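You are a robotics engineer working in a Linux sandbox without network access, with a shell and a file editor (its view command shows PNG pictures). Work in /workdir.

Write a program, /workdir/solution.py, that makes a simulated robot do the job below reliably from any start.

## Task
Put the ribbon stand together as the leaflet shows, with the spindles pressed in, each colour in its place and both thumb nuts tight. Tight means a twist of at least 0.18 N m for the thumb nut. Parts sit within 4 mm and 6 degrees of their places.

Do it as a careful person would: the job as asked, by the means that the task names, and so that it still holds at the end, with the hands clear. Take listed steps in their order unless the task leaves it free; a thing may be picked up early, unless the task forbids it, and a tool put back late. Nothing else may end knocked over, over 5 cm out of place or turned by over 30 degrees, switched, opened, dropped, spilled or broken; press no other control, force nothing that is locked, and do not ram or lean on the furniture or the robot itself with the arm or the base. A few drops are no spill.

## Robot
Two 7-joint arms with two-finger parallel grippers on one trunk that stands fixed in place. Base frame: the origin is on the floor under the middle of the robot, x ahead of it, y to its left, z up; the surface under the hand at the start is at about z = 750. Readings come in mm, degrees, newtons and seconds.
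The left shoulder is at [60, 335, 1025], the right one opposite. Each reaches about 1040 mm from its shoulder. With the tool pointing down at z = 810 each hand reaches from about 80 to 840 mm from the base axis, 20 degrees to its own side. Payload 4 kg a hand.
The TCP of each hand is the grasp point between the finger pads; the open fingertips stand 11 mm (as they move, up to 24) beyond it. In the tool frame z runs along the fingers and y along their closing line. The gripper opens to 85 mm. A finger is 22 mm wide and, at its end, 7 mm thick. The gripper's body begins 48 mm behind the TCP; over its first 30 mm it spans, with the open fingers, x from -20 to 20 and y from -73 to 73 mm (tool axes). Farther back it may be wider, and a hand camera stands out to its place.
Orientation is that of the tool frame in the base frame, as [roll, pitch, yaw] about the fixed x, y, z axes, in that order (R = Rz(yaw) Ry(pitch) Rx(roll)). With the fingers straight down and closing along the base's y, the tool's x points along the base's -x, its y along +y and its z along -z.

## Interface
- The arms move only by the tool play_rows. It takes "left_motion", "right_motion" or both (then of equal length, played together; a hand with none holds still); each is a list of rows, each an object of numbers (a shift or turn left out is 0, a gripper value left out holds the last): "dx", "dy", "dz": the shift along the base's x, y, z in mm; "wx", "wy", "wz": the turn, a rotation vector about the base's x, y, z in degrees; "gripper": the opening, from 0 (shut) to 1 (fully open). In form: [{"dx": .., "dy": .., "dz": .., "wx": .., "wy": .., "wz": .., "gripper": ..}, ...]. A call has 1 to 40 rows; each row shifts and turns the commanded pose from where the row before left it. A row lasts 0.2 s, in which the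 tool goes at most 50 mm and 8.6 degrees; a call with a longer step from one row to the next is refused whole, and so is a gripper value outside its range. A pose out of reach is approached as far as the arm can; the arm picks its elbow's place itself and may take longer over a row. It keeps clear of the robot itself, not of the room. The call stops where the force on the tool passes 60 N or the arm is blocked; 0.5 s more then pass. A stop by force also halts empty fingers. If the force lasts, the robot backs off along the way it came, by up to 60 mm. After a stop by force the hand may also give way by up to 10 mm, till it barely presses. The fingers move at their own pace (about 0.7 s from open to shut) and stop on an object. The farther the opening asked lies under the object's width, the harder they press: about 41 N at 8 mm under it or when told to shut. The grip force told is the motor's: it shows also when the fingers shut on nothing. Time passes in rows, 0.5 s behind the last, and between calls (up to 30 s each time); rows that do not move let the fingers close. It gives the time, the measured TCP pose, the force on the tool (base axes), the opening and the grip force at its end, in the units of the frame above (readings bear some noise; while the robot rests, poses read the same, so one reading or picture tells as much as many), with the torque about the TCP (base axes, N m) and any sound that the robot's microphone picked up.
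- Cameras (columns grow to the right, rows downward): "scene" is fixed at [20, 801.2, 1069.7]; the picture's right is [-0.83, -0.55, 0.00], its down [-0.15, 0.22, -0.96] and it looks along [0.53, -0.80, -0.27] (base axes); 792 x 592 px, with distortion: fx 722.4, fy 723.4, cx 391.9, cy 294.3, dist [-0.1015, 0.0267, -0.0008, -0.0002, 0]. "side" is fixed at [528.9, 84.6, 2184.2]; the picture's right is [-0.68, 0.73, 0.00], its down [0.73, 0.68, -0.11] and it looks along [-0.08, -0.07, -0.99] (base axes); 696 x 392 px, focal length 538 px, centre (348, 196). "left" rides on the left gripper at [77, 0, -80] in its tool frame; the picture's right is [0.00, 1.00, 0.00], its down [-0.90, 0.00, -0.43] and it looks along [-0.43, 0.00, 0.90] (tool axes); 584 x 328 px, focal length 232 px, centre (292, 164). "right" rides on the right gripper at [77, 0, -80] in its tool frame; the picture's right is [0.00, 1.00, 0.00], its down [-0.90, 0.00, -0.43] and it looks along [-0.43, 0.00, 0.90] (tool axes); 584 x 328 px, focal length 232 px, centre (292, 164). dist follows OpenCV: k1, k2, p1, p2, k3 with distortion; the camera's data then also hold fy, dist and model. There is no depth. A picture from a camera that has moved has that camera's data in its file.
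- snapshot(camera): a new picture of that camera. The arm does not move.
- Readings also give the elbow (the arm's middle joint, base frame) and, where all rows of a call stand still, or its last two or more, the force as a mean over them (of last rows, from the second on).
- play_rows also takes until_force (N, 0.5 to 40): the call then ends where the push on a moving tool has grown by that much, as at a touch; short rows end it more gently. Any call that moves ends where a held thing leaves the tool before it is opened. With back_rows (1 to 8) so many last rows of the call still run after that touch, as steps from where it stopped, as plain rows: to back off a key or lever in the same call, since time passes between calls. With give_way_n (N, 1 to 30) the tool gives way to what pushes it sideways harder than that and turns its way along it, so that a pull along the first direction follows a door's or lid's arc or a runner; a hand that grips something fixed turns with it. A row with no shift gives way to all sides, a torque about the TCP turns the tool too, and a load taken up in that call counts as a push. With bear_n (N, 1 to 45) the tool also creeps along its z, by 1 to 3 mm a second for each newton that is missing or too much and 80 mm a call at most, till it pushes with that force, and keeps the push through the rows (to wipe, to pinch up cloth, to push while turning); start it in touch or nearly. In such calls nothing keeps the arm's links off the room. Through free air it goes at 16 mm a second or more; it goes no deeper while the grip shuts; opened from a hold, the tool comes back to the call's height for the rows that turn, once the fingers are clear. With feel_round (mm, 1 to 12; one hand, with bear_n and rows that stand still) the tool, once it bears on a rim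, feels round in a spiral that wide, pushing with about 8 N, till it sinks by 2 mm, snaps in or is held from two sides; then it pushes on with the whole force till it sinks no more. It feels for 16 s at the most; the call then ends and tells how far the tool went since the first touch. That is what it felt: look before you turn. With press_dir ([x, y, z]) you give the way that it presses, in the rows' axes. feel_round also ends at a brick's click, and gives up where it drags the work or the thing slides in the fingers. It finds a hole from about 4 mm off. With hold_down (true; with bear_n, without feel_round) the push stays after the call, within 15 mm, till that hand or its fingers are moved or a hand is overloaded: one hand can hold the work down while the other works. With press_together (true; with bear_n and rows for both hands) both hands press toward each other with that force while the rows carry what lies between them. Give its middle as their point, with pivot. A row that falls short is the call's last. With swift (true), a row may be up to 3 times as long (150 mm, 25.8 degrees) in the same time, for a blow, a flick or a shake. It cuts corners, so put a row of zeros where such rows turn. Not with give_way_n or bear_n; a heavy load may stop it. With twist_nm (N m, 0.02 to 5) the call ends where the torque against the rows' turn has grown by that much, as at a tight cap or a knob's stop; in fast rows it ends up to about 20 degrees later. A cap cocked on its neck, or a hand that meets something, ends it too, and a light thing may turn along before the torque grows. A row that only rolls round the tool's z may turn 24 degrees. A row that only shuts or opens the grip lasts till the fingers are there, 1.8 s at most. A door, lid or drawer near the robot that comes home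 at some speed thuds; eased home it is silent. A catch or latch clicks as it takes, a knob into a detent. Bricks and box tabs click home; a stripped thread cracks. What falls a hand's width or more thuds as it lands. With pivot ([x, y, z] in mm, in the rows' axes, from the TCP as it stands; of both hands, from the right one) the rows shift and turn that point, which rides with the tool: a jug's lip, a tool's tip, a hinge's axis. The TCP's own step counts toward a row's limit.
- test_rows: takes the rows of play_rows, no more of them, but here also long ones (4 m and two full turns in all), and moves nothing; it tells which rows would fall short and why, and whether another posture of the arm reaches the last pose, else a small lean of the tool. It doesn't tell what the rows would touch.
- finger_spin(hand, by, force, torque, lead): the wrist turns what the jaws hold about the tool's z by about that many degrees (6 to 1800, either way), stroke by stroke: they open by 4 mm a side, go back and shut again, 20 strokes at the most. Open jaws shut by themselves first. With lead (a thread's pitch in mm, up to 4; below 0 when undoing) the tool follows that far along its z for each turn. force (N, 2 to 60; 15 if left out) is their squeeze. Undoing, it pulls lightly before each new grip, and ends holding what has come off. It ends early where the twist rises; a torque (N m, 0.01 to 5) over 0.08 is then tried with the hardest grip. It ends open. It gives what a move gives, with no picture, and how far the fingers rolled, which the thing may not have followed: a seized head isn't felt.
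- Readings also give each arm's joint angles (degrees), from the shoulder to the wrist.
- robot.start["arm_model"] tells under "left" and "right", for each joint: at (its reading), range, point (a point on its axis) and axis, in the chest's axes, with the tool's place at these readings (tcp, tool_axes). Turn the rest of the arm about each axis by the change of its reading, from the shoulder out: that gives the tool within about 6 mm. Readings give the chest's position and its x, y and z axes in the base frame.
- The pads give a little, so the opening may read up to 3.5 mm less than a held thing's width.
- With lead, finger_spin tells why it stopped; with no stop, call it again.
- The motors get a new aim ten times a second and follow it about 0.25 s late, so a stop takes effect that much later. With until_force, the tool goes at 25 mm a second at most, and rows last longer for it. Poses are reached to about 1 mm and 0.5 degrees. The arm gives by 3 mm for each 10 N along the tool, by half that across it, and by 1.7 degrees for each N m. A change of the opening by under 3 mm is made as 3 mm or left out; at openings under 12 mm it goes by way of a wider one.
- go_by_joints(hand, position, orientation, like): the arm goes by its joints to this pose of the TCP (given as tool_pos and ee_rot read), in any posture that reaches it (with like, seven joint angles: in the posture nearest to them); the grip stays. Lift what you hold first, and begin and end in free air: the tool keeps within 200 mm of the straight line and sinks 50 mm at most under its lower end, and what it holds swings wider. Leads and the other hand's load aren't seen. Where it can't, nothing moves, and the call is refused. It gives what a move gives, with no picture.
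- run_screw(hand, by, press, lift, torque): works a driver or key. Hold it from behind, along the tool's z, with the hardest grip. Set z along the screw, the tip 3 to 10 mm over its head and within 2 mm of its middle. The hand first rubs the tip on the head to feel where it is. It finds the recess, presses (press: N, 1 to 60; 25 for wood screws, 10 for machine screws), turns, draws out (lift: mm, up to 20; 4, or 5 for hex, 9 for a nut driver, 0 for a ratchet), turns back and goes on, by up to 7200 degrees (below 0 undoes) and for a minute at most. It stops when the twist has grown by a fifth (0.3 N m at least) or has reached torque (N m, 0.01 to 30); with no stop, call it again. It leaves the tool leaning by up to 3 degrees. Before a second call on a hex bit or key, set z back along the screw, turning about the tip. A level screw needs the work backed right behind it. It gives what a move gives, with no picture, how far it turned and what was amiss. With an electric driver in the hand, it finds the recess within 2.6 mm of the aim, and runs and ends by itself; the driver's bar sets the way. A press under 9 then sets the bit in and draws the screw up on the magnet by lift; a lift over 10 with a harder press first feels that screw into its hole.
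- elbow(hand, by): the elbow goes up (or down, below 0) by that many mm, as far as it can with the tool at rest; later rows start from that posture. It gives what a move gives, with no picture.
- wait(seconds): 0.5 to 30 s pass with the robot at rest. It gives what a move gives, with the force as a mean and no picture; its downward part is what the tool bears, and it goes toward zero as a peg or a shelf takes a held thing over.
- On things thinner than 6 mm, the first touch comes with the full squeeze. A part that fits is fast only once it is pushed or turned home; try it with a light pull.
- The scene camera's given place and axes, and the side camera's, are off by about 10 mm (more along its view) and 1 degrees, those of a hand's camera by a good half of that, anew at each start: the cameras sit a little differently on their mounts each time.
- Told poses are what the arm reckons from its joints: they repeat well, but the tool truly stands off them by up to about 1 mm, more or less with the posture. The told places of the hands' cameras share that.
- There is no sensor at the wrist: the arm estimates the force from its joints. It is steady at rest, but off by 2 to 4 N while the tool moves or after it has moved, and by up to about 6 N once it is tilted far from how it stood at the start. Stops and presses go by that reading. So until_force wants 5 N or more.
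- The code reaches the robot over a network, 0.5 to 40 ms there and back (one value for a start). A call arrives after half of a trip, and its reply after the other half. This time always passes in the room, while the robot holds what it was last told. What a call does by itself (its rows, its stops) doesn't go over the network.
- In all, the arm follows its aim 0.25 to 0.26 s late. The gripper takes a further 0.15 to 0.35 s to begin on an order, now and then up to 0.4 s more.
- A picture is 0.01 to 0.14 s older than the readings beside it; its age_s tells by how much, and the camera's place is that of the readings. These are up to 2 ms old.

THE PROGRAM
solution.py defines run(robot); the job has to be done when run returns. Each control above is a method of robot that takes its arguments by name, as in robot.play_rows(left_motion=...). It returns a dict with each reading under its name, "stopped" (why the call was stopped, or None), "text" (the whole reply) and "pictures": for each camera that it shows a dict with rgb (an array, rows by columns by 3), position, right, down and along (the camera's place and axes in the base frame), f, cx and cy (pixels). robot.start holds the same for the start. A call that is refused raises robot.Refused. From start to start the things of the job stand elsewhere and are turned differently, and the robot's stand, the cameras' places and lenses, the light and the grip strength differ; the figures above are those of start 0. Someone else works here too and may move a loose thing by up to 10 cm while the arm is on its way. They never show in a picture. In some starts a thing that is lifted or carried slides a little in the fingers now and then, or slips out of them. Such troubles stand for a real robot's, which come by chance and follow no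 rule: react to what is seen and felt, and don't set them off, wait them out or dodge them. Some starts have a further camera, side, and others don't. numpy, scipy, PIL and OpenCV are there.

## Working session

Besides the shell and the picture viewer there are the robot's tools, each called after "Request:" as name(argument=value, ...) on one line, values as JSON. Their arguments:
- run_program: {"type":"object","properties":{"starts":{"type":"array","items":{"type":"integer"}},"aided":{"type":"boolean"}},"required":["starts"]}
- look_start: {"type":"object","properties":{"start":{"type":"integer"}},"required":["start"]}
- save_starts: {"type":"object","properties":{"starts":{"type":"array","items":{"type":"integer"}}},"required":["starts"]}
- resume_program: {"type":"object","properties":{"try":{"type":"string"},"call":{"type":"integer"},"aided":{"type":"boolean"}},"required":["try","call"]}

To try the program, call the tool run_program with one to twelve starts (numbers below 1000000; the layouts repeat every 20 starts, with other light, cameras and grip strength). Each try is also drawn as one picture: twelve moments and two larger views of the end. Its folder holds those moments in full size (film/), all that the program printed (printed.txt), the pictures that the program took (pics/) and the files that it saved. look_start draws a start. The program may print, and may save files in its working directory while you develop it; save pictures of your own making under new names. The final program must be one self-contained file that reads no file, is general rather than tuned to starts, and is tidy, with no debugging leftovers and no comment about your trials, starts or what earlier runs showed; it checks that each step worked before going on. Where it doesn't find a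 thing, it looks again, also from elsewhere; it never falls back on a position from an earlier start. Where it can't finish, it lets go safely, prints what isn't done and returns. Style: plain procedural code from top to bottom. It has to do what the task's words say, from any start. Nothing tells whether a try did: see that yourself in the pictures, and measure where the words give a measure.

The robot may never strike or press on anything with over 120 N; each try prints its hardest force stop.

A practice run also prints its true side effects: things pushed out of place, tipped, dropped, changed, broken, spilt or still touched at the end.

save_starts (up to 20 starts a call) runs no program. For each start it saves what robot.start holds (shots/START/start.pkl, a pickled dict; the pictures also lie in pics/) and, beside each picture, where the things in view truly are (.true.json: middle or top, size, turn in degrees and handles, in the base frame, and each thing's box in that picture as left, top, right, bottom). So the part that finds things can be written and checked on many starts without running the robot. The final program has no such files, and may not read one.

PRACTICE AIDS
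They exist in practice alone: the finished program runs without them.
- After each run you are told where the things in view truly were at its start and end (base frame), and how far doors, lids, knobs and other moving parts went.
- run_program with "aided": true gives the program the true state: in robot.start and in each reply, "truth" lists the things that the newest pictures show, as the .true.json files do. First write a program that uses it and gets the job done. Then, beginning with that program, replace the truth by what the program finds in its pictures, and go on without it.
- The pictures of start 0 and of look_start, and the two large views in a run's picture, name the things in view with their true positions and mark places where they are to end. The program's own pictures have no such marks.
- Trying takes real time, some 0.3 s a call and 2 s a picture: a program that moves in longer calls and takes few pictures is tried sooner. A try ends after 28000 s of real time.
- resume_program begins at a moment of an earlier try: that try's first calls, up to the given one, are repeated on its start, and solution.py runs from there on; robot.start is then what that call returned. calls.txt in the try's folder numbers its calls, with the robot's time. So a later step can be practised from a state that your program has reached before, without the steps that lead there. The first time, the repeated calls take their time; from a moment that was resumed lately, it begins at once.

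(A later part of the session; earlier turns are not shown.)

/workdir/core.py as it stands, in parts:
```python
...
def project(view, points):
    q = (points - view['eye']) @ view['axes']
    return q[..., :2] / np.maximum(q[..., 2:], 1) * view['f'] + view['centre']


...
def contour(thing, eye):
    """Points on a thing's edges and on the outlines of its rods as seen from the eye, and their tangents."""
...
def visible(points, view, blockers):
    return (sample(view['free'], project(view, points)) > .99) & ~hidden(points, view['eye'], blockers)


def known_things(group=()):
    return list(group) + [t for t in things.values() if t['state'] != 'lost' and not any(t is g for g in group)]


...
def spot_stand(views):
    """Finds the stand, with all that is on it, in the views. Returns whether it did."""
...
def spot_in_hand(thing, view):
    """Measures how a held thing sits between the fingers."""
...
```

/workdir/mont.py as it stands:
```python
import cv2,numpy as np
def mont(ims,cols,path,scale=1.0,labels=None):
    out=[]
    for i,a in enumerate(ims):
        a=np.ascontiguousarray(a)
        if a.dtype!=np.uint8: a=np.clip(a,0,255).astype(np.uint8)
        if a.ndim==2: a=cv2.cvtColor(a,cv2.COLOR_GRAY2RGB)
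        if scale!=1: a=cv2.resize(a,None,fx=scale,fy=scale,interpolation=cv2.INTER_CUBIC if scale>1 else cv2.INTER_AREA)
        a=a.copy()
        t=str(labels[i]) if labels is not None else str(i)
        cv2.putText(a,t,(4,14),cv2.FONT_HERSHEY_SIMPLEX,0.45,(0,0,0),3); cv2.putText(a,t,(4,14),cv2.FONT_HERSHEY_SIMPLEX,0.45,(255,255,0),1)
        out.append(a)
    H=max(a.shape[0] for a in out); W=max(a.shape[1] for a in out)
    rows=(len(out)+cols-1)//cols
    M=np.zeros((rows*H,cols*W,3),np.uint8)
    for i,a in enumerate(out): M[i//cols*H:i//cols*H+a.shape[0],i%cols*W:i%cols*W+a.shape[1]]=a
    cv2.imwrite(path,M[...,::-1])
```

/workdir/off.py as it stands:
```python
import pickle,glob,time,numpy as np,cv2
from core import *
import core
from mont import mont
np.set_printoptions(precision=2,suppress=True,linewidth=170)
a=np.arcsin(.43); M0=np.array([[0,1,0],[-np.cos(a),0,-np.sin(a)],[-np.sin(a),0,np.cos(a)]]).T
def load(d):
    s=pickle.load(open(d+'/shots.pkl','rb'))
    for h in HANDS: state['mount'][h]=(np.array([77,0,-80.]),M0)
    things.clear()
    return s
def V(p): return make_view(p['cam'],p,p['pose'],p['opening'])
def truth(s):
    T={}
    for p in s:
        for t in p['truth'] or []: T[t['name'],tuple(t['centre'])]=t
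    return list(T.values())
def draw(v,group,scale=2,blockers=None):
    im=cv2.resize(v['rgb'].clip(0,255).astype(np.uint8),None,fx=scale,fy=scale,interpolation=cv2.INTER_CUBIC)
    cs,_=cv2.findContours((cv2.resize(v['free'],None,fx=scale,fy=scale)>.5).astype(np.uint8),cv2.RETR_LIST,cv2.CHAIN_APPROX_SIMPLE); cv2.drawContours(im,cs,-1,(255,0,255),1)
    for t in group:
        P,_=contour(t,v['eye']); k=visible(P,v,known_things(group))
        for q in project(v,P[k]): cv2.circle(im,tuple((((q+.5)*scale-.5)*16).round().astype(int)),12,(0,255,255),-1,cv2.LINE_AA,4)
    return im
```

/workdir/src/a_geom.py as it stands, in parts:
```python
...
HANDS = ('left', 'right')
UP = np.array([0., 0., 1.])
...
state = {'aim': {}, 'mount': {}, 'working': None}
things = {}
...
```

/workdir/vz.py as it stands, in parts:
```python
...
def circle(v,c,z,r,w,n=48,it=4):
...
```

```bash
cd /workdir && cat > lg.sh <<'E'
#!/bin/bash
# compact view of a log: lg.sh dir from to
sed -n "${2:-1},${3:-9999}p" $1/log.txt | sed -E 's/ el \[[^]]*\]//; s/stopped in row [0-9]+ \((left|right) hand\): /STOP /; s/the force on the tool changed.*/force/; s/array|np.float64//g; s/ +/ /g; s/\[ /[/g; s/\. / /g' | cut -c1-${W:-190}
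E
chmod +x lg.sh; ./lg.sh runs/012_start40 76 135 | grep -v "look "; echo; ./lg.sh runs/012_start41 20 140 | grep -v "look " | grep -v "move.*o [0-9.]* $"
```

```text
 121.3 PLAN spindle 2 {'hand': 'left', 'offset': 0, 'lean': 0, 'take': ([529.1, 295.7, 845.2, -20.8, 0 , 0 ]), 'leave': ([533.2, 0.6, 847.4, -19.2, 0 , 0 ]), 'drop': (0.0), 'cost': (0.061439
 123.6 move l [520.7 295.8 934 -20.8 0 0 ] err [-0.5 0.3 -0.8 -0.2 -0.1 0.1] F [1.1, -0.3, 0.5] o 47.9 
 123.6 spot spindle 2 True [531 294.9 754 ] q0.64 q0.64 n74 vs truth [1 -0.1 0.5] tilt 0
 125.0 move l [531 294.9 911 -20.8 0 0 ] err [-0.4 -0.2 -0.9 -0.3 -0.1 0.1] F [2.2, 0.1, 0.5] o 28.1 
 125.0 spot spindle 2 True [531 295 754.] q0.62 q0.62 n79 vs truth [1 -0 0.5] tilt 0
 126.0 move l [531 295 905 -20.8 0 0 ] err [0.3 0.4 0.5 0.2 -0 0.1] F [0.2, -0.4, 0.6] o 28.1 
 129.1 move l [531 295 845.2 -20.8 0 0 ] err [-0.2 -0.4 -0 0.2 -0.1 0.1] F [1.0, 0.7, 0.1] o 28.1 8 
 130.2 fingers l 0 -> 11.9 Tz 0.04 
 131.5 move l [531 295 867.2 -20.8 0 0 ] err [0.3 -0.1 -0.2 0.3 0.4 0 ] F [0.7, 0.4, -1.3] o 11.9 
 131.5 TAKE spindle 2 held
 133.2 move l [531.1 294.9 990.1 -20.7 0.2 0 ] err [0.2 -0.1 0.1 -0.3 -0.2 -0.3] F [1.6, 0.0, -0.6] o 11.9 
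 135.4 move l [533.3 0.7 989.1 -19.2 0.4 -0.1] err [0.4 56.9 0.4 -0.3 0 -0.1] F [-0.2, 0.9, 0.6] o 11.9 left hand out of reach, approached as far as the arm can: row 7 (row 7: joint 1 at its
 136.1 move l [533.3 0.7 989.1 -19.2 0.4 -0.1] err [0.9 56 0.9 -0.3 0 -0.1] F [0.5, 0.7, -0.1] o 11.9 left hand out of reach, approached as far as the arm can: row 1 (row 1: joint 1 at its e
 136.1 inhand spindle 2 True shift [1.3 -0.3 0.2] tilt 0.9 q0.59 n31 vs truth [1.6 -0.3 -0.7] tilt 0
 136.1 stand True [515.4 0.5 748.7] 0.15 q0.79 n447 vs truth [0.4 0.5 -0.8] tilt 0
 137.0 move l [533.5 0.4 872.5 -19.2 -0.5 -0.1] err [0.7 56.3 117.5 -0.3 1 -0.1] F [0.3, 0.6, 0.0] o 11.9 left hand out of reach, approached as far as the arm can: row 1 (row 1: joint 1 at i
 137.0 inhand spindle 2 True shift [-0 -0.1 -0.1] tilt 1.1 q0.60 n30 vs truth [1.5 -0.2 -0.7] tilt 0
 137.0 stand True [515.5 0.4 749.2] 0.13 q0.79 n446 vs truth [0.5 0.4 -0.3] tilt 0
 137.9 move l [533.8 0.1 864.8 -19.2 -0.6 -0.1] err [1.3 56.3 126 0.2 1.6 -0.2] F [0.2, 0.4, -1.3] o 11.9 left hand out of reach, approached as far as the arm can: row 1 (row 1: joint 1 at i
 139.0 move l [533.8 0.1 846.8 -19.2 -0.6 -0.1] err [3.3 54 135 0.7 1.5 -0.7] F [0.1, 0.8, -0.4] o 11.9 7 left hand out of reach, approached as far as the arm can: row 3 (row 3: joint 1 at i
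 139.9 move l [537.1 54.1 984.8 -18.5 0.9 -0.8] err [-0.3 0.1 0.4 0 0 0.1] F [0.2, -0.1, -0.8] o 11.9 
 140.8 move l [533.8 0.1 977.8 -19.2 -0.6 -0.1] err [4.7 53.4 7.4 1.2 1.5 -0.6] F [-0.8, 1.8, -1.0] o 11.9 7 left hand out of reach, approached as far as the arm can: row 2 (row 2: joint 1 a
 153.4 bear l 20 {'feel_round': 4} False [538.9 53.4 905.3 -18 0.9 -0.8] 
 154.5 move l [538.9 53.4 929 -18 0.9 -0.8] err [-0.8 0.1 0.9 0 0 0 ] F [0.3, 0.3, 0.1] o 11.9 
 154.5 PLACE spindle 2 held False
 155.8 move l [538.6 53.4 989.6 -18 0.9 -0.8] err [0 0.3 0.4 0 0.2 -0 ] F [-0.9, 1.5, -0.7] o 11.9 
 156.5 move l [533.8 0.1 989.3 -19.2 -0.6 -0.1] err [4.9 53.7 0.5 1.2 1.7 -0.7] F [-0.8, 1.6, -0.7] o 11.9 left hand out of reach, approached as far as the arm can: row 1 (row 1: joint 1 at 
 157.2 move l [533.8 0.1 989.3 -19.2 -0.6 -0.1] err [5.7 53 0.5 1.2 1.7 -0.7] F [-1.1, 1.4, -0.9] o 11.9 left hand out of reach, approached as far as the arm can: row 1 (row 1: joint 1 at it
 157.2 inhand spindle 2 True shift [-0.8 -0.2 -2.1] tilt 1.9 q0.49 n29 vs truth [1.2 0.3 2.2] tilt 1
 157.2 stand True [515.6 0.7 749.2] 0.13 q0.79 n440 vs truth [0.6 0.7 -0.3] tilt 0
 158.1 move l [534.7 -0.1 870.7 -19.2 -0.7 -0.1] err [4.8 53.3 119.2 1.2 1.8 -0.7] F [-1.2, 1.4, -0.9] o 11.9 left hand out of reach, approached as far as the arm can: row 1 (row 1: joint 1 
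 158.1 inhand spindle 2 True shift [1.6 -0 -2.9] tilt 3.3 q0.55 n30 vs truth [1.3 0.4 5.2] tilt 1
 158.1 stand True [515.6 0.8 749.2] 0.15 q0.80 n440 vs truth [0.6 0.8 -0.3] tilt 0
 159.0 move l [535 -0.1 859.8 -19.2 -2.1 -0.1] err [4.7 52.1 129.8 1.7 3.5 -1.3] F [0.5, 1.3, -0.6] o 11.9 left hand out of reach, approached as far as the arm can: row 1 (row 1: joint 1 at 
 160.1 move l [535 -0.1 841.8 -19.2 -2.1 -0.1] err [5.8 50 139.5 1.7 3.6 -1.3] F [1.1, 1.1, 0.7] o 11.9 7 left hand out of reach, approached as far as the arm can: row 3 (row 3: joint 1 at i
 161.0 move l [540.8 49.9 984.3 -17.5 1.5 -1.4] err [0.2 0.6 0 0 0 0 ] F [0.6, 2.0, 0.0] o 11.9 
 162.6 move l [535 -0.1 977.3 -19.2 -2.1 -0.1] err [5.9 48.8 6.5 2.2 3.6 -1.5] F [1.0, 0.4, -0.6] o 11.9 7 left hand out of reach, approached as far as the arm can: row 5 (row 5: joint 1 at 
 175.1 bear l 20 {'feel_round': 4} False [540.5 48.3 903.5 -17 1.5 -1.6] 
 176.2 move l [540.5 48.3 929 -17 1.5 -1.6] err [0.3 0.5 0.4 0 0 0 ] F [1.0, 0.4, -1.6] o 11.9 
 176.2 PLACE spindle 2 held False
 177.5 move l [540.6 48.5 984.9 -17 1.5 -1.6] err [0.4 0 0.2 0 0 0 ] F [0.9, 0.7, -0.7] o 11.9 
 178.2 move l [535 -0.1 984.3 -19.2 -2.1 -0.1] err [6 48.7 0.5 2.2 3.6 -1.5] F [1.0, 0.7, -0.7] o 11.9 left hand out of reach, approached as far as the arm can: row 1 (row 1: joint 1 at its 
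 179.0 move l [535 -0.1 984.3 -19.2 -2.1 -0.1] err [6 48.7 0.5 2.2 3.6 -1.5] F [1.0, 0.6, -0.7] o 11.9 left hand out of reach, approached as far as the arm can: row 1 (row 1: joint 1 at its 
 179.0 inhand spindle 2 True shift [0.2 0 -1.7] tilt 3.1 q0.61 n29 vs truth [2 0.1 5.8] tilt 2
 179.0 stand True [515.5 0.5 749.1] 0.1 q0.80 n441 vs truth [0.5 0.5 -0.4] tilt 0
 179.8 move l [533.4 0.1 866.1 -19.2 -1.2 -0.1] err [7.5 48.6 118.8 2.2 2.7 -1.5] F [0.1, -0.3, -1.2] o 11.9 left hand out of reach, approached as far as the arm can: row 1 (row 1: joint 1 a
 179.8 inhand spindle 2 True shift [0.3 -0 -1.4] tilt 2.5 q0.65 n29 vs truth [2.9 -0 7.3] tilt 2
 179.8 stand True [515.4 0.7 748.9] 0.11 q0.80 n441 vs truth [0.4 0.7 -0.6] tilt 0
 180.7 move l [532.1 0.7 856.5 -19.2 -0.5 -0.1] err [9.2 47.4 128.7 2.2 1.8 -2 ] F [1.1, -1.4, -0.8] o 11.9 left hand out of reach, approached as far as the arm can: row 1 (row 1: joint 1 at
 182.1 move l [532.1 0.7 838.5 -19.2 -0.5 -0.1] err [8.1 44.1 132.7 2.2 1.9 -2 ] F [0.9, -0.2, -0.5] o 11.9 7 left hand out of reach, approached as far as the arm can: row 4 (row 4: joint 1 
 183.0 move l [540.2 44.8 974.2 -17 1.4 -2.1] err [0 0 -0.1 0.1 -0 0 ] F [0.6, -1.1, -0.6] o 11.9 
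 183.9 move l [532.1 0.7 967.2 -19.2 -0.5 -0.1] err [8 44.3 6.9 2.2 1.9 -2 ] F [0.4, 0.3, -1.2] o 11.9 7 left hand out of reach, approached as far as the arm can: row 2 (row 2: joint 1 at it

 36.1 spot stand True [562.1 47.6 750 ] q0.65 q0.35 n819 vs truth [0.1 -0.4 0.5] tilt 0
 36.1 spot bar True [375 49.6 750 ] q0.70 q0.36 n918 vs truth [0 -0.4 0 ] tilt 0
 36.1 SEARCH spindle 3
 49.8 spot spindle 3 False None q0.00 q0.33 n156 
 56.5 spot spindle 3 False None q0.00 q0.34 n75 
 62.9 spot spindle 3 True [528.2 455.2 754 ] q0.65 q0.32 n127 vs truth [-1.8 0.2 0.5] tilt 0
 62.9 SURVEY True [('stand', ([562., 48., 750.]), 0.65), ('spindle 1', ([530., 399., 754.]), 0.56), ('spindle 2', ([529., 344., 754.]), 0.53), ('spindle 3', ([528., 455., 754.]), 0.65), ('wh
 62.9 PLAN spindle 1 {'hand': 'left', 'offset': 0, 'lean': 0, 'take': ([529.6, 399 , 845.2, -32.2, 0 , 0 ]), 'leave': ([645.9, 53.1, 848.2, -33.7, 0 , 0 ]), 'drop': (0.0), 'cost': (1.2299984
 67.1 spot spindle 1 True [526.2 401.1 754 ] q0.61 q0.61 n78 vs truth [-3.8 1.1 0.5] tilt 0
 68.4 spot spindle 1 True [526.6 400.6 754 ] q0.54 q0.54 n78 vs truth [-3.4 0.6 0.5] tilt 0
 72.5 move l [526.6 400.6 845.2 -32.2 0 0 ] err [-0.4 0.2 -0.8 0.1 -0 -0.2] F [1.0, -0.9, 1.2] o 28.3 8 
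 73.8 fingers l 0 -> 11.5 Tz 0.05 
 75.2 TAKE spindle 1 held
 80.4 inhand spindle 1 True shift [4.8 0.2 -1.1] tilt 0.7 q0.53 n32 vs truth [-0.3 -1.2 1.4] tilt 0
 80.4 stand True [561.5 47.4 750.4] -73.83 q0.75 n302 vs truth [-0.5 -0.6 0.9] tilt 0
 82.9 inhand spindle 1 True shift [1.1 -0 0.1] tilt 0.8 q0.48 n33 vs truth [-0 -2.1 1.1] tilt 0
 82.9 stand True [561.3 47.1 750.2] -73.86 q0.70 n239 vs truth [-0.7 -0.9 0.7] tilt 0
 85.7 move l [641.2 55.6 846.4 -33.7 -1 -0.1] err [0.4 -0.4 15.3 -0 0 -0 ] F [-1.1, -0.2, 1.8] o 11.5 7 STOP force
 88.2 move l [641.2 55.6 857.7 -33.7 -1 -0.1] err [-0.2 0.2 3.7 -0 0.2 -0 ] F [-0.2, -1.0, 1.4] o 11.5 7 STOP force
 105.7 bear l 20 {'feel_round': 4} True [641.9 54.3 846.3 -33.6 0.3 0.6] the left tool went since the first touch: [0.4, -1.1, -15.2] heard: snap STOP it sank and bears again, or is held fro
 106.9 fingers l 20 -> 20.8 Tz 0.04 
 108.6 PLACE spindle 1 placed True
 110.2 stand True [561.6 47.2 750.6] -73.88 q0.70 n360 vs truth [-0.4 -0.8 1.1] tilt 0
 110.2 SEATED spindle 1 True q0.64 n79 vs truth [-0.6 -1.3 0.1] tilt 0
 110.2 PLAN spindle 2 {'hand': 'left', 'offset': 0, 'lean': 0, 'take': ([529.4, 344.2, 845.2, -14.9, 0 , 0 ]), 'leave': ([566.6, 29.9, 848.9, -15.1, 0 , 0 ]), 'drop': (0.0), 'cost': (0.05236
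 113.2 spot spindle 2 True [530.6 343.4 754 ] q0.55 q0.55 n78 vs truth [0.6 -1.6 0.5] tilt 0
 114.6 spot spindle 2 True [530.9 343.2 754 ] q0.59 q0.59 n78 vs truth [0.9 -1.8 0.5] tilt 0
 118.6 move l [530.9 343.2 845.2 -14.9 0 0 ] err [0.2 -0.1 -0.3 0.1 0.1 0.1] F [0.6, -1.3, 1.6] o 28.3 8 
 119.8 fingers l 0 -> 12.0 Tz 0.13 
 121.1 TAKE spindle 2 held
 125.3 inhand spindle 2 True shift [0.6 0.4 -2.2] tilt 0.4 q0.50 n29 vs truth [0.4 -1.2 2 ] tilt 0
 125.3 stand True [561.1 47.2 750.7] -73.81 q0.74 n254 vs truth [-0.9 -0.8 1.2] tilt 0
 127.8 inhand spindle 2 True shift [1 -0.1 0.1] tilt 0.2 q0.46 n29 vs truth [1.2 -1.1 1.9] tilt 0
 127.8 stand True [561.3 47.1 749.9] -73.77 q0.68 n207 vs truth [-0.7 -0.9 0.4] tilt 0
 130.4 move l [565.4 30 845.4 -15.1 -0.2 0.2] err [0.8 -0 16.5 -0.2 0.1 0.1] F [1.5, -0.4, 2.2] o 12.0 7 STOP force
 132.9 move l [565.4 30 857.9 -15.1 -0.2 0.2] err [0.2 0.3 4.1 0.4 -0.2 -0.3] F [0.9, -0.5, 0.5] o 12.0 7 STOP force
 140.4 bear l 20 {'feel_round': 4} True [568.5 30.3 847.3 -14.7 0.4 -1.2] the left tool went since the first touch: [2.8, 0.2, -14.5] heard: snap STOP it sank and bears again, or is held fro
 141.5 fingers l 20 -> 19.6 Tz 0.15 
 143.2 PLACE spindle 2 placed True
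 144.8 stand True [561.3 47.2 750.3] -73.77 q0.72 n422 vs truth [-0.7 -0.8 0.8] tilt 0
 144.8 SEATED spindle 2 True q0.61 n79 vs truth [-0.7 -1.1 -0.2] tilt 0
 144.8 PLAN spindle 3 {'hand': 'left', 'offset': 0, 'lean': 0, 'take': ([528.2, 455.2, 845.2, -9.6, 0 , 0 ]), 'leave': ([487.6, 7 , 848.5, -13.5, 0 , 0 ]), 'drop': (0.0), 'cost': (0.14112023
 148.2 spot spindle 3 True [531 453.7 754 ] q0.55 q0.55 n78 vs truth [1 -1.3 0.5] tilt 0
 149.5 spot spindle 3 True [531.1 453.6 754 ] q0.60 q0.60 n78 vs truth [1.1 -1.4 0.5] tilt 0
 153.6 move l [531.1 453.6 845.2 -9.6 0 0 ] err [0.9 0.1 -0.3 -0.2 -0.2 -0 ] F [-1.1, -0.5, 2.7] o 28.3 8 
 154.9 fingers l 0 -> 11.5 Tz 0.11 
 156.2 TAKE spindle 3 held
 161.3 inhand spindle 3 True shift [1 0.1 -2.1] tilt 0.4 q0.47 n29 vs truth [1.3 -1.4 2.1] tilt 0
 161.3 stand True [561.1 47.4 750.6] -73.75 q0.75 n219 vs truth [-0.9 -0.6 1.1] tilt 0
 163.7 inhand spindle 3 True shift [0.9 -0 -1.9] tilt 0.4 q0.41 n29 vs truth [2.5 -1.5 4.1] tilt 0
 163.7 stand True [561.5 47 750.1] -73.79 q0.70 n180 vs truth [-0.5 -1 0.6] tilt 0
 166.2 move l [486 7.3 843.5 -13.5 0.2 0 ] err [0.5 -0 18.1 -0.2 0.2 -0.1] F [1.2, -2.0, 0.7] o 11.5 7 STOP force
 183.4 bear l 20 {'feel_round': 4} False [486.5 7.2 860.9 -13.4 0.4 -0.2] the left tool went since the first touch: [-0.2, -0.1, -1.1]
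 184.9 PLACE spindle 3 held False
 187.3 inhand spindle 3 True shift [-1.7 0.1 -2.7] tilt 0.1 q0.51 n27 vs truth [1.6 -1.8 5.7] tilt 2
 187.3 stand True [561.2 47.3 750.6] -73.79 q0.72 n219 vs truth [-0.8 -0.7 1.1] tilt 0
 189.8 inhand spindle 3 True shift [0.7 -0.1 -1.4] tilt 0.3 q0.46 n27 vs truth [2.2 -1.8 7.4] tilt 2
 189.8 stand True [561.5 46.9 750.1] -73.83 q0.70 n179 vs truth [-0.5 -1.1 0.6] tilt 0
```

```bash
cd /workdir && ./lg.sh runs/012_start51 20 62 | grep -v "look "
```

```text
 34.3 move l [280 345 1020 0 0 0.] err [-0.5 0.4 0 -0.1 0.1 0.2] F [0.9, -1.1, -0.4] o 85.2 
 34.3 spot stand True [678.6 13.5 750 ] q0.66 q0.30 n853 vs truth [0.6 0.5 0.5] tilt 0
 34.3 spot bar True [462.1 4.5 750 ] q0.77 q0.32 n607 vs truth [1.1 -0.5 0 ] tilt 0
 34.3 SURVEY True [('stand', ([679., 13., 750.]), 0.66), ('spindle 1', ([629., 350., 754.]), 0.69), ('spindle 2', ([629., 405., 754.]), 0.67), ('spindle 3', ([629., 296., 754.]), 0.66), ('wh
 34.3 PLAN spindle 1 {'hand': 'left', 'offset': 0, 'lean': 24, 'take': ([627.5, 354.9, 844.2, -78.5, 24 , 0 ]), 'leave': ([757 , 2.1, 847.2, -25.5, 24 , 0 ]), 'drop': (0.0), 'cost': (5.13181
 45.7 move l [614.9 414.3 934 -78.5 24 0 ] err [0.8 0.6 0.1 -0.2 -0.2 0.3] F [0.7, 0.1, 0.8] o 48.5 
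 45.7 spot spindle 1 True [630.1 351 754 ] q0.63 q0.63 n29 vs truth [0.1 1 0.5] tilt 0
 47.5 move l [629.1 355.8 911 -78.5 24 0 ] err [0.3 0.3 0.9 -0 -0.1 -0.2] F [2.8, -1.1, 0.3] o 28.5 
 47.5 spot spindle 1 True [630.6 349.2 754 ] q0.59 q0.59 n29 vs truth [0.6 -0.8 0.5] tilt 0
 48.4 move l [629.6 354.1 905 -78.5 24 0 ] err [0 0.7 -0.7 -0 -0.1 -0.2] F [3.1, -0.6, 0.7] o 28.5 
 51.7 move l [629.6 354.1 844.2 -78.5 24 0 ] err [-0.3 -0.3 -0.5 -0.2 -0.1 0.3] F [1.2, -0.5, 2.5] o 28.5 8 
 53.0 fingers l 0 -> 11.5 Tz -0.04 
 54.3 move l [629.6 354.1 866.2 -78.5 24 0 ] err [-0.4 -0.1 -0.3 -0.2 -0.2 0.3] F [2.1, -1.7, -1.1] o 11.5 
 54.3 TAKE spindle 1 held
 56.0 move l [629.4 354.1 988.9 -78.6 23.9 0.1] err [-0.1 -0.3 0.9 0.1 -0 -0.1] F [3.3, -0.7, -0.8] o 11.5 
 58.8 move l [757.1 1.8 988.7 -25.6 23.9 0.2] err [-15.3 43 0.6 -6.3 0.1 -0.1] F [0.3, -0.4, 1.7] o 11.5 left hand out of reach, approached as far as the arm can: row 9 (row 9: joint 1 at it
 59.5 move l [757.1 1.8 988.7 -25.6 23.9 0.2] err [-15.1 43.3 0.3 -6.4 0.1 -0 ] F [0.4, -0.3, 1.8] o 11.5 left hand out of reach, approached as far as the arm can: row 1 (row 1: joint 1 at i
 59.5 inhand spindle 1 False shift [0 0 0.] tilt 0.1 q0.00 n0 vs truth [1.2 -0.2 -0.2] tilt 0
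 59.5 stand True [678.1 13.5 749.9] -87.0 q0.92 n185 vs truth [0.1 0.5 0.4] tilt 0
 60.3 move l [756.5 1.6 872.1 -25.6 23.9 0.2] err [-14.6 43.4 116.9 -5.9 0.1 -0 ] F [0.1, -0.5, 1.5] o 11.5 left hand out of reach, approached as far as the arm can: row 1 (row 1: joint 1 at
 60.3 inhand spindle 1 False shift [0 0 0.] tilt 0.1 q0.00 n0 vs truth [1.1 -0.2 -0.2] tilt 0
 60.3 stand True [678.1 13.5 749.9] -86.98 q0.92 n183 vs truth [0.1 0.5 0.4] tilt 0
 61.1 move l [756.5 1.6 864.1 -25.6 23.9 0.2] err [-13.7 43.6 124.7 -5.9 0.1 -0 ] F [0.2, -0.7, 1.7] o 11.5 left hand out of reach, approached as far as the arm can: row 1 (row 1: joint 1 at
 62.4 move l [756.5 1.6 846.1 -25.6 23.9 0.2] err [-10.9 40.7 128.7 -4.6 0.5 -0.4] F [0.9, -0.2, 1.8] o 11.5 7 left hand out of reach, approached as far as the arm can: row 4 (row 4: joint 1
 63.3 move l [745.6 42.3 977.8 -30.2 24.4 -0.2] err [0.1 0.1 0.4 -0.1 -0 -0 ] F [1.2, -0.3, 0.6] o 11.5 
 68.5 move l [756.5 1.6 970.8 -25.6 23.9 0.2] err [-1.4 40.4 6.4 0.4 2.2 -1.5] F [0.7, -0.2, 0.8] o 11.5 7 
 81.0 bear l 20 {'feel_round': 4} False [754.6 41.5 897.6 -25.2 26.1 -1.3] 
 82.0 move l [754.6 41.5 929 -25.2 26.1 -1.3] err [0.2 0.2 -0.3 0 0 0 ] F [0.7, 0.4, 0.7] o 11.5 
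 82.0 PLACE spindle 1 held False
 83.2 move l [754.7 41.6 988.6 -25.2 26.1 -1.3] err [0.8 1.1 -6.3 0 -0 -0.1] F [0.9, -0.5, 1.3] o 11.5 left hand out of reach, approached as far as the arm can: row 3 (row 3: joint 1 at its 
 83.8 move l [756.5 1.6 988.6 -25.6 23.9 0.2] err [-0.9 41.1 -6.4 0.4 2.2 -1.5] F [0.9, -0.8, 1.2] o 11.5 left hand out of reach, approached as far as the arm can: row 1 (row 1: joint 1 at i
 84.6 move l [756.5 1.6 988.6 -25.6 23.9 0.2] err [-0.9 41.1 -6.4 0.4 2.2 -1.5] F [0.8, -0.8, 1.2] o 11.5 left hand out of reach, approached as far as the arm can: row 1 (row 1: joint 1 at i
 84.6 inhand spindle 1 False shift [0 0 0.] tilt 2.6 q0.00 n0 vs truth [0.7 -0.2 0.2] tilt 3
 84.6 stand True [678.3 13.2 749.7] -86.97 q0.92 n146 vs truth [0.3 0.2 0.2] tilt 0
 85.4 move l [756.7 1.4 871.9 -25.6 23.9 0.2] err [-1.1 41.3 110.2 0.4 2.2 -1.5] F [0.8, -0.8, 1.3] o 11.5 left hand out of reach, approached as far as the arm can: row 1 (row 1: joint 1 at 
 85.4 inhand spindle 1 False shift [0 0 0.] tilt 2.6 q0.00 n0 vs truth [0.7 -0.2 0.1] tilt 3
 85.4 stand True [678.3 13.2 749.7] -86.96 q0.91 n146 vs truth [0.3 0.2 0.2] tilt 0
```

```bash
cd /workdir && cat >> off.py <<'E'
def restore(p):
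    import copy
    things.clear(); things.update(copy.deepcopy(p['things'])); state['mount'].update(p['mount'])
    return V(p)
def crop(v,group,point,half=45,scale=6,gamma=1,raw=None):
    c=project(v,point).round().astype(int)
    src=v['rgb'] if raw is None else raw.astype(np.float32)
    im=cv2.getRectSubPix((255*(src/255).clip(0,1)**gamma).astype(np.uint8),(2*half+1,2*half+1),tuple(map(float,c)))
    im=cv2.resize(im,None,fx=scale,fy=scale,interpolation=cv2.INTER_CUBIC)
    for t in group:
        P,_=contour(t,v['eye']); k=visible(P,v,known_things(group))
        for q in project(v,P[k])-c+half: cv2.circle(im,tuple((((q+.5)*scale-.5)*16).round().astype(int)),20,(255,0,0),-1,cv2.LINE_AA,4)
    return im
E
cat > t19.py <<'E'
from off import *
ims=[]
for d,idx in (('runs/012_start40',(10,11,13)),('runs/012_start41',None),('runs/012_start51',(10,))):
    s=load(d)
    idx=idx or [i for i,p in enumerate(s) if p['tag']=='line_up'][:4]
    for i in idx:
        v=restore(s[i]); t=[t for t in things.values() if t['state']=='held'][0]
        spot_in_hand(t,v); spot_stand([v])
        ims.append(crop(v,[t,things['stand']],t['at']+25*UP,36,6,.8,s[i]['rgb']))
mont(ims,4,'v/m.png')
a=pickle.load(open('shots/3/start.pkl','rb'))['arm_model']
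for h in HANDS: print(h,a[h])
E
python3 t19.py; grep -m2 -o "out of reach.*" runs/012_start40/log.txt
```

```text
left {'at': [-9.91, 32.39, -48.06, 80.47, 24.03, 77.6, 141.29], 'range': [[-175.0, 175.0], [-126.0, 126.0], [-175.0, 175.0], [2.0, 145.0], [-175.0, 175.0], [-117.0, 117.0], [-175.0, 175.0]], 'point': [[60.0, 330.0, -128.4], [59.1, 335.3, 0.0], [169.0, 361.0, 177.7], [276.8, 375.5, 357.8], [432.4, 243.1, 315.9], [513.0, 178.2, 293.3], [513.0, 177.8, 125.9]], 'axis': [[0.0, 0.0, -1.0], [-0.1721, 0.9851, 0.0], [0.5277, 0.0922, 0.8444], [0.5037, 0.7665, -0.3984], [0.7619, -0.6116, -0.2133], [0.6259, 0.7799, -0.0007], [0.0008, -0.0015, -1.0]], 'slides': [False, False, False, False, False, False, False], 'tcp': [513.1, 177.6, -16.2], 'tool_axes': [[-1.0, 0.0007, -0.0008], [0.0007, 1.0, -0.0015], [0.0008, -0.0015, -1.0]]}
right {'at': [-42.81, 35.1, -83.62, 87.98, 34.83, 87.94, 139.04], 'range': [[-175.0, 175.0], [-126.0, 126.0], [-175.0, 175.0], [2.0, 145.0], [-175.0, 175.0], [-117.0, 117.0], [-175.0, 175.0]], 'point': [[60.0, -330.0, -128.4], [56.3, -333.9, 0.0], [140.8, -420.8, 172.1], [226.2, -499.0, 347.9], [380.5, -358.8, 344.2], [460.5, -289.5, 340.5], [460.5, -289.2, 173.1]], 'axis': [[0.0, 0.0, 1.0], [0.6796, 0.7336, 0.0], [-0.4218, 0.3908, -0.8182], [-0.5209, 0.6341, 0.5714], [-0.7565, -0.6531, 0.0351], [-0.6535, 0.757, 0.0007], [-0.0002, -0.0011, 1.0]], 'slides': [False, False, False, False, False, False, False], 'tcp': [460.5, -289.0, 31.0], 'tool_axes': [[-1.0, 0.0027, -0.0002], [0.0027, 1.0, 0.0011], [0.0002, 0.0011, -1.0]]}
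out of reach, approached as far as the arm can: row 7 (row 7: joint 1 at its end (1 is at the shoulder); short by 20.0 mm and 0.0 degrees)
out of reach, approached as far as the arm can: row 1 (row 1: joint 1 at its end (1 is at the shoulder); short by 28.0 mm and 0.0 degrees)
```

View /workdir/v/m.png

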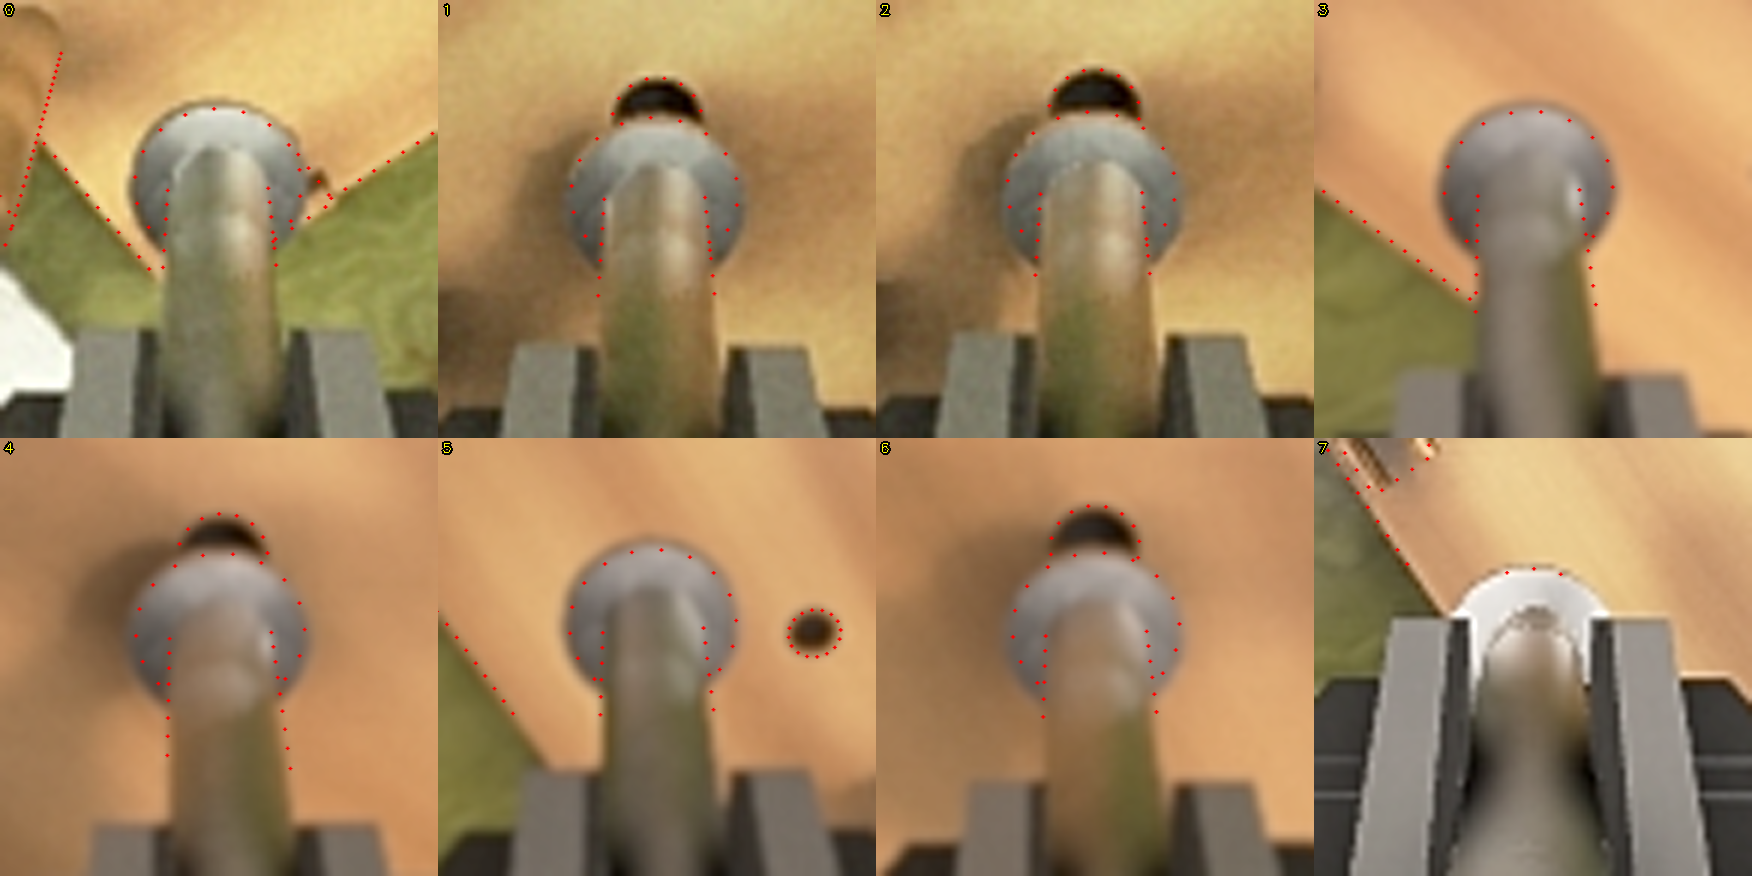

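```bash
cd /workdir && cat > t20.py <<'E'
from off import *
ims=[]
for d in ('runs/012_start40','runs/012_start41'):
    s=load(d)
    n=0
    for i,p in enumerate(s):
        if p['things']['spindle 1']['state']!='placed': continue
        v=restore(p)
        if not spot_stand([v]): continue
        t=things['spindle 1']
        q=project(v,t['at']+17*UP)
        if not(40<q[0]<544 and 30<q[1]<300) or not visible(t['at'][None]+[0,0,130.],v,[])[0]: continue
        if n and np.linalg.norm(v['eye']-last)<30: continue
        last=v['eye']; n+=1
        if n<5:
            ims.append(crop(v,[t],t['at']+17*UP,24,9,.8,p['rgb'])); print(d,i,(v['eye']-t['at']).round())
mont(ims,4,'v/m.png')
E
python3 t20.py
```

```text
runs/012_start40 14 [ 60. -45. 266.]
runs/012_start40 17 [ 66. -46. 313.]
runs/012_start41 18 [ 64. -43. 265.]
runs/012_start41 21 [ -9. -39. 312.]
runs/012_start41 22 [ -9. -38. 194.]
runs/012_start41 23 [ -2. -41. 266.]
```

View /workdir/v/m.png

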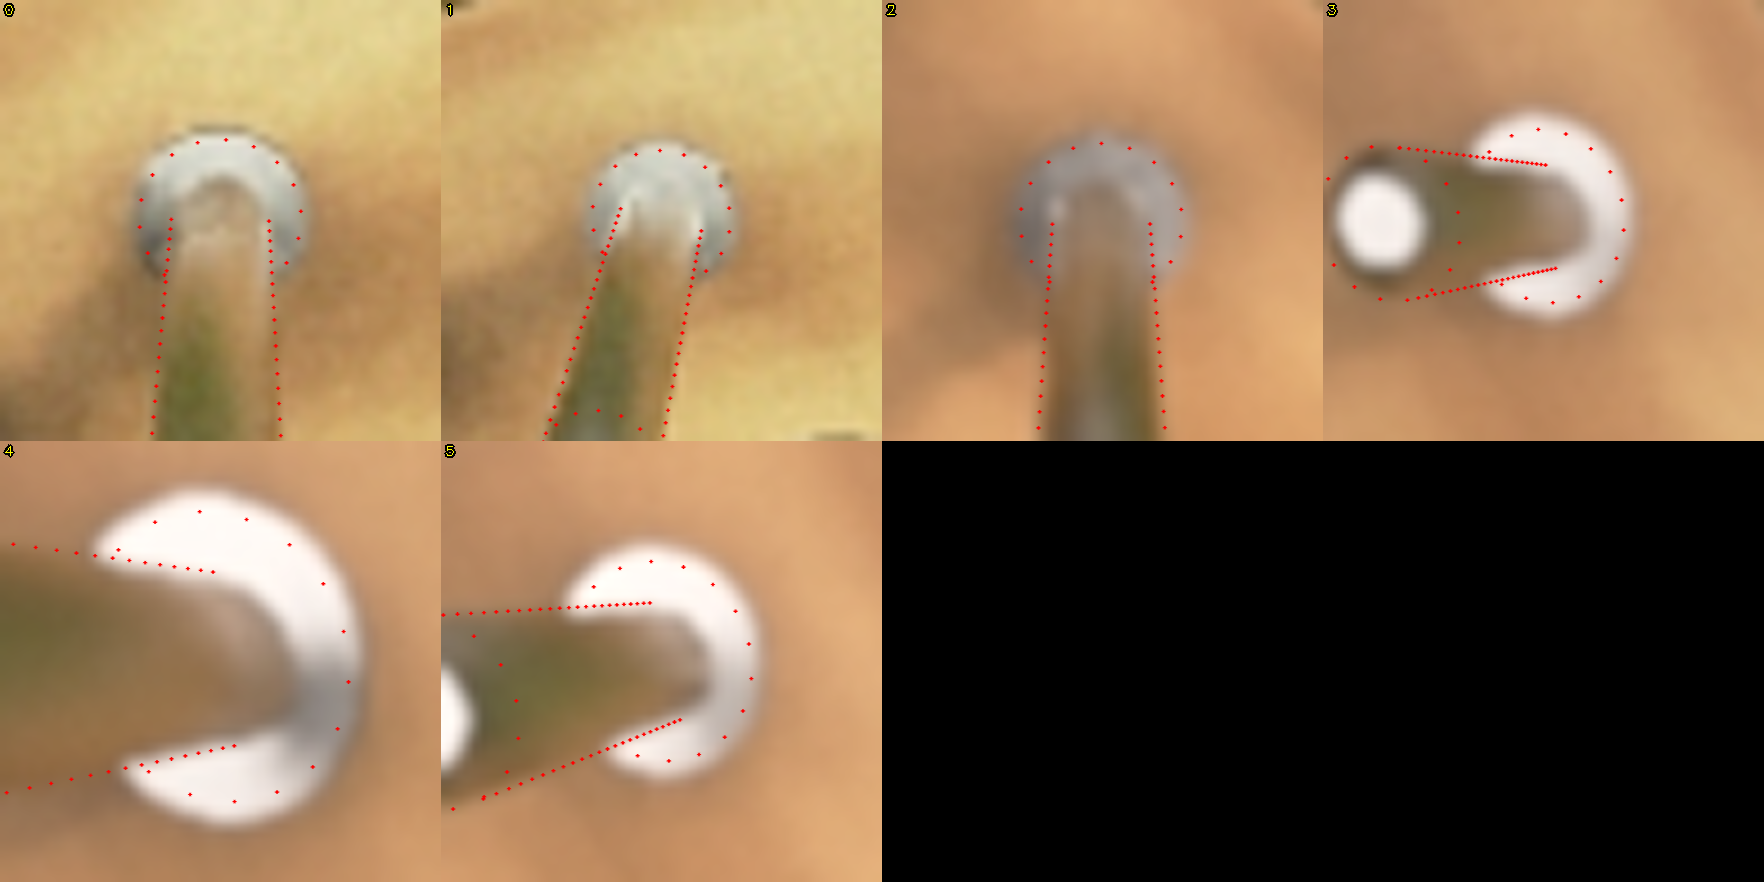

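```bash
cd /workdir && cat > t21.py <<'E'
from off import *
ims=[]
for i in (12,19,4,8,9,10,16,17,0):
    d=pickle.load(open(f'shots/{i}/start.pkl','rb'))
    if 'side' in d['pictures'] and len(ims)<4:
        p=d['pictures']['side']; im=p['rgb'].copy()
        v=dict(eye=np.array(p['position']),axes=np.array([p['right'],p['down'],p['along']]).T,f=p['f'],centre=np.array([p['cx'],p['cy']]))
        for z,c in ((750,(255,255,0)),(1100,(255,0,0))):
          for y in (-600,-500,500,600):
            q=project(v,np.array([[200,y,z],[600,y,z]],float)).round().astype(int); cv2.line(im,tuple(q[0]),tuple(q[1]),c,1)
        ims.append(im); print(i)
mont(ims,2,'v/m.png',1.25)
E
python3 t21.py
```

```text
12
19
4
8
```

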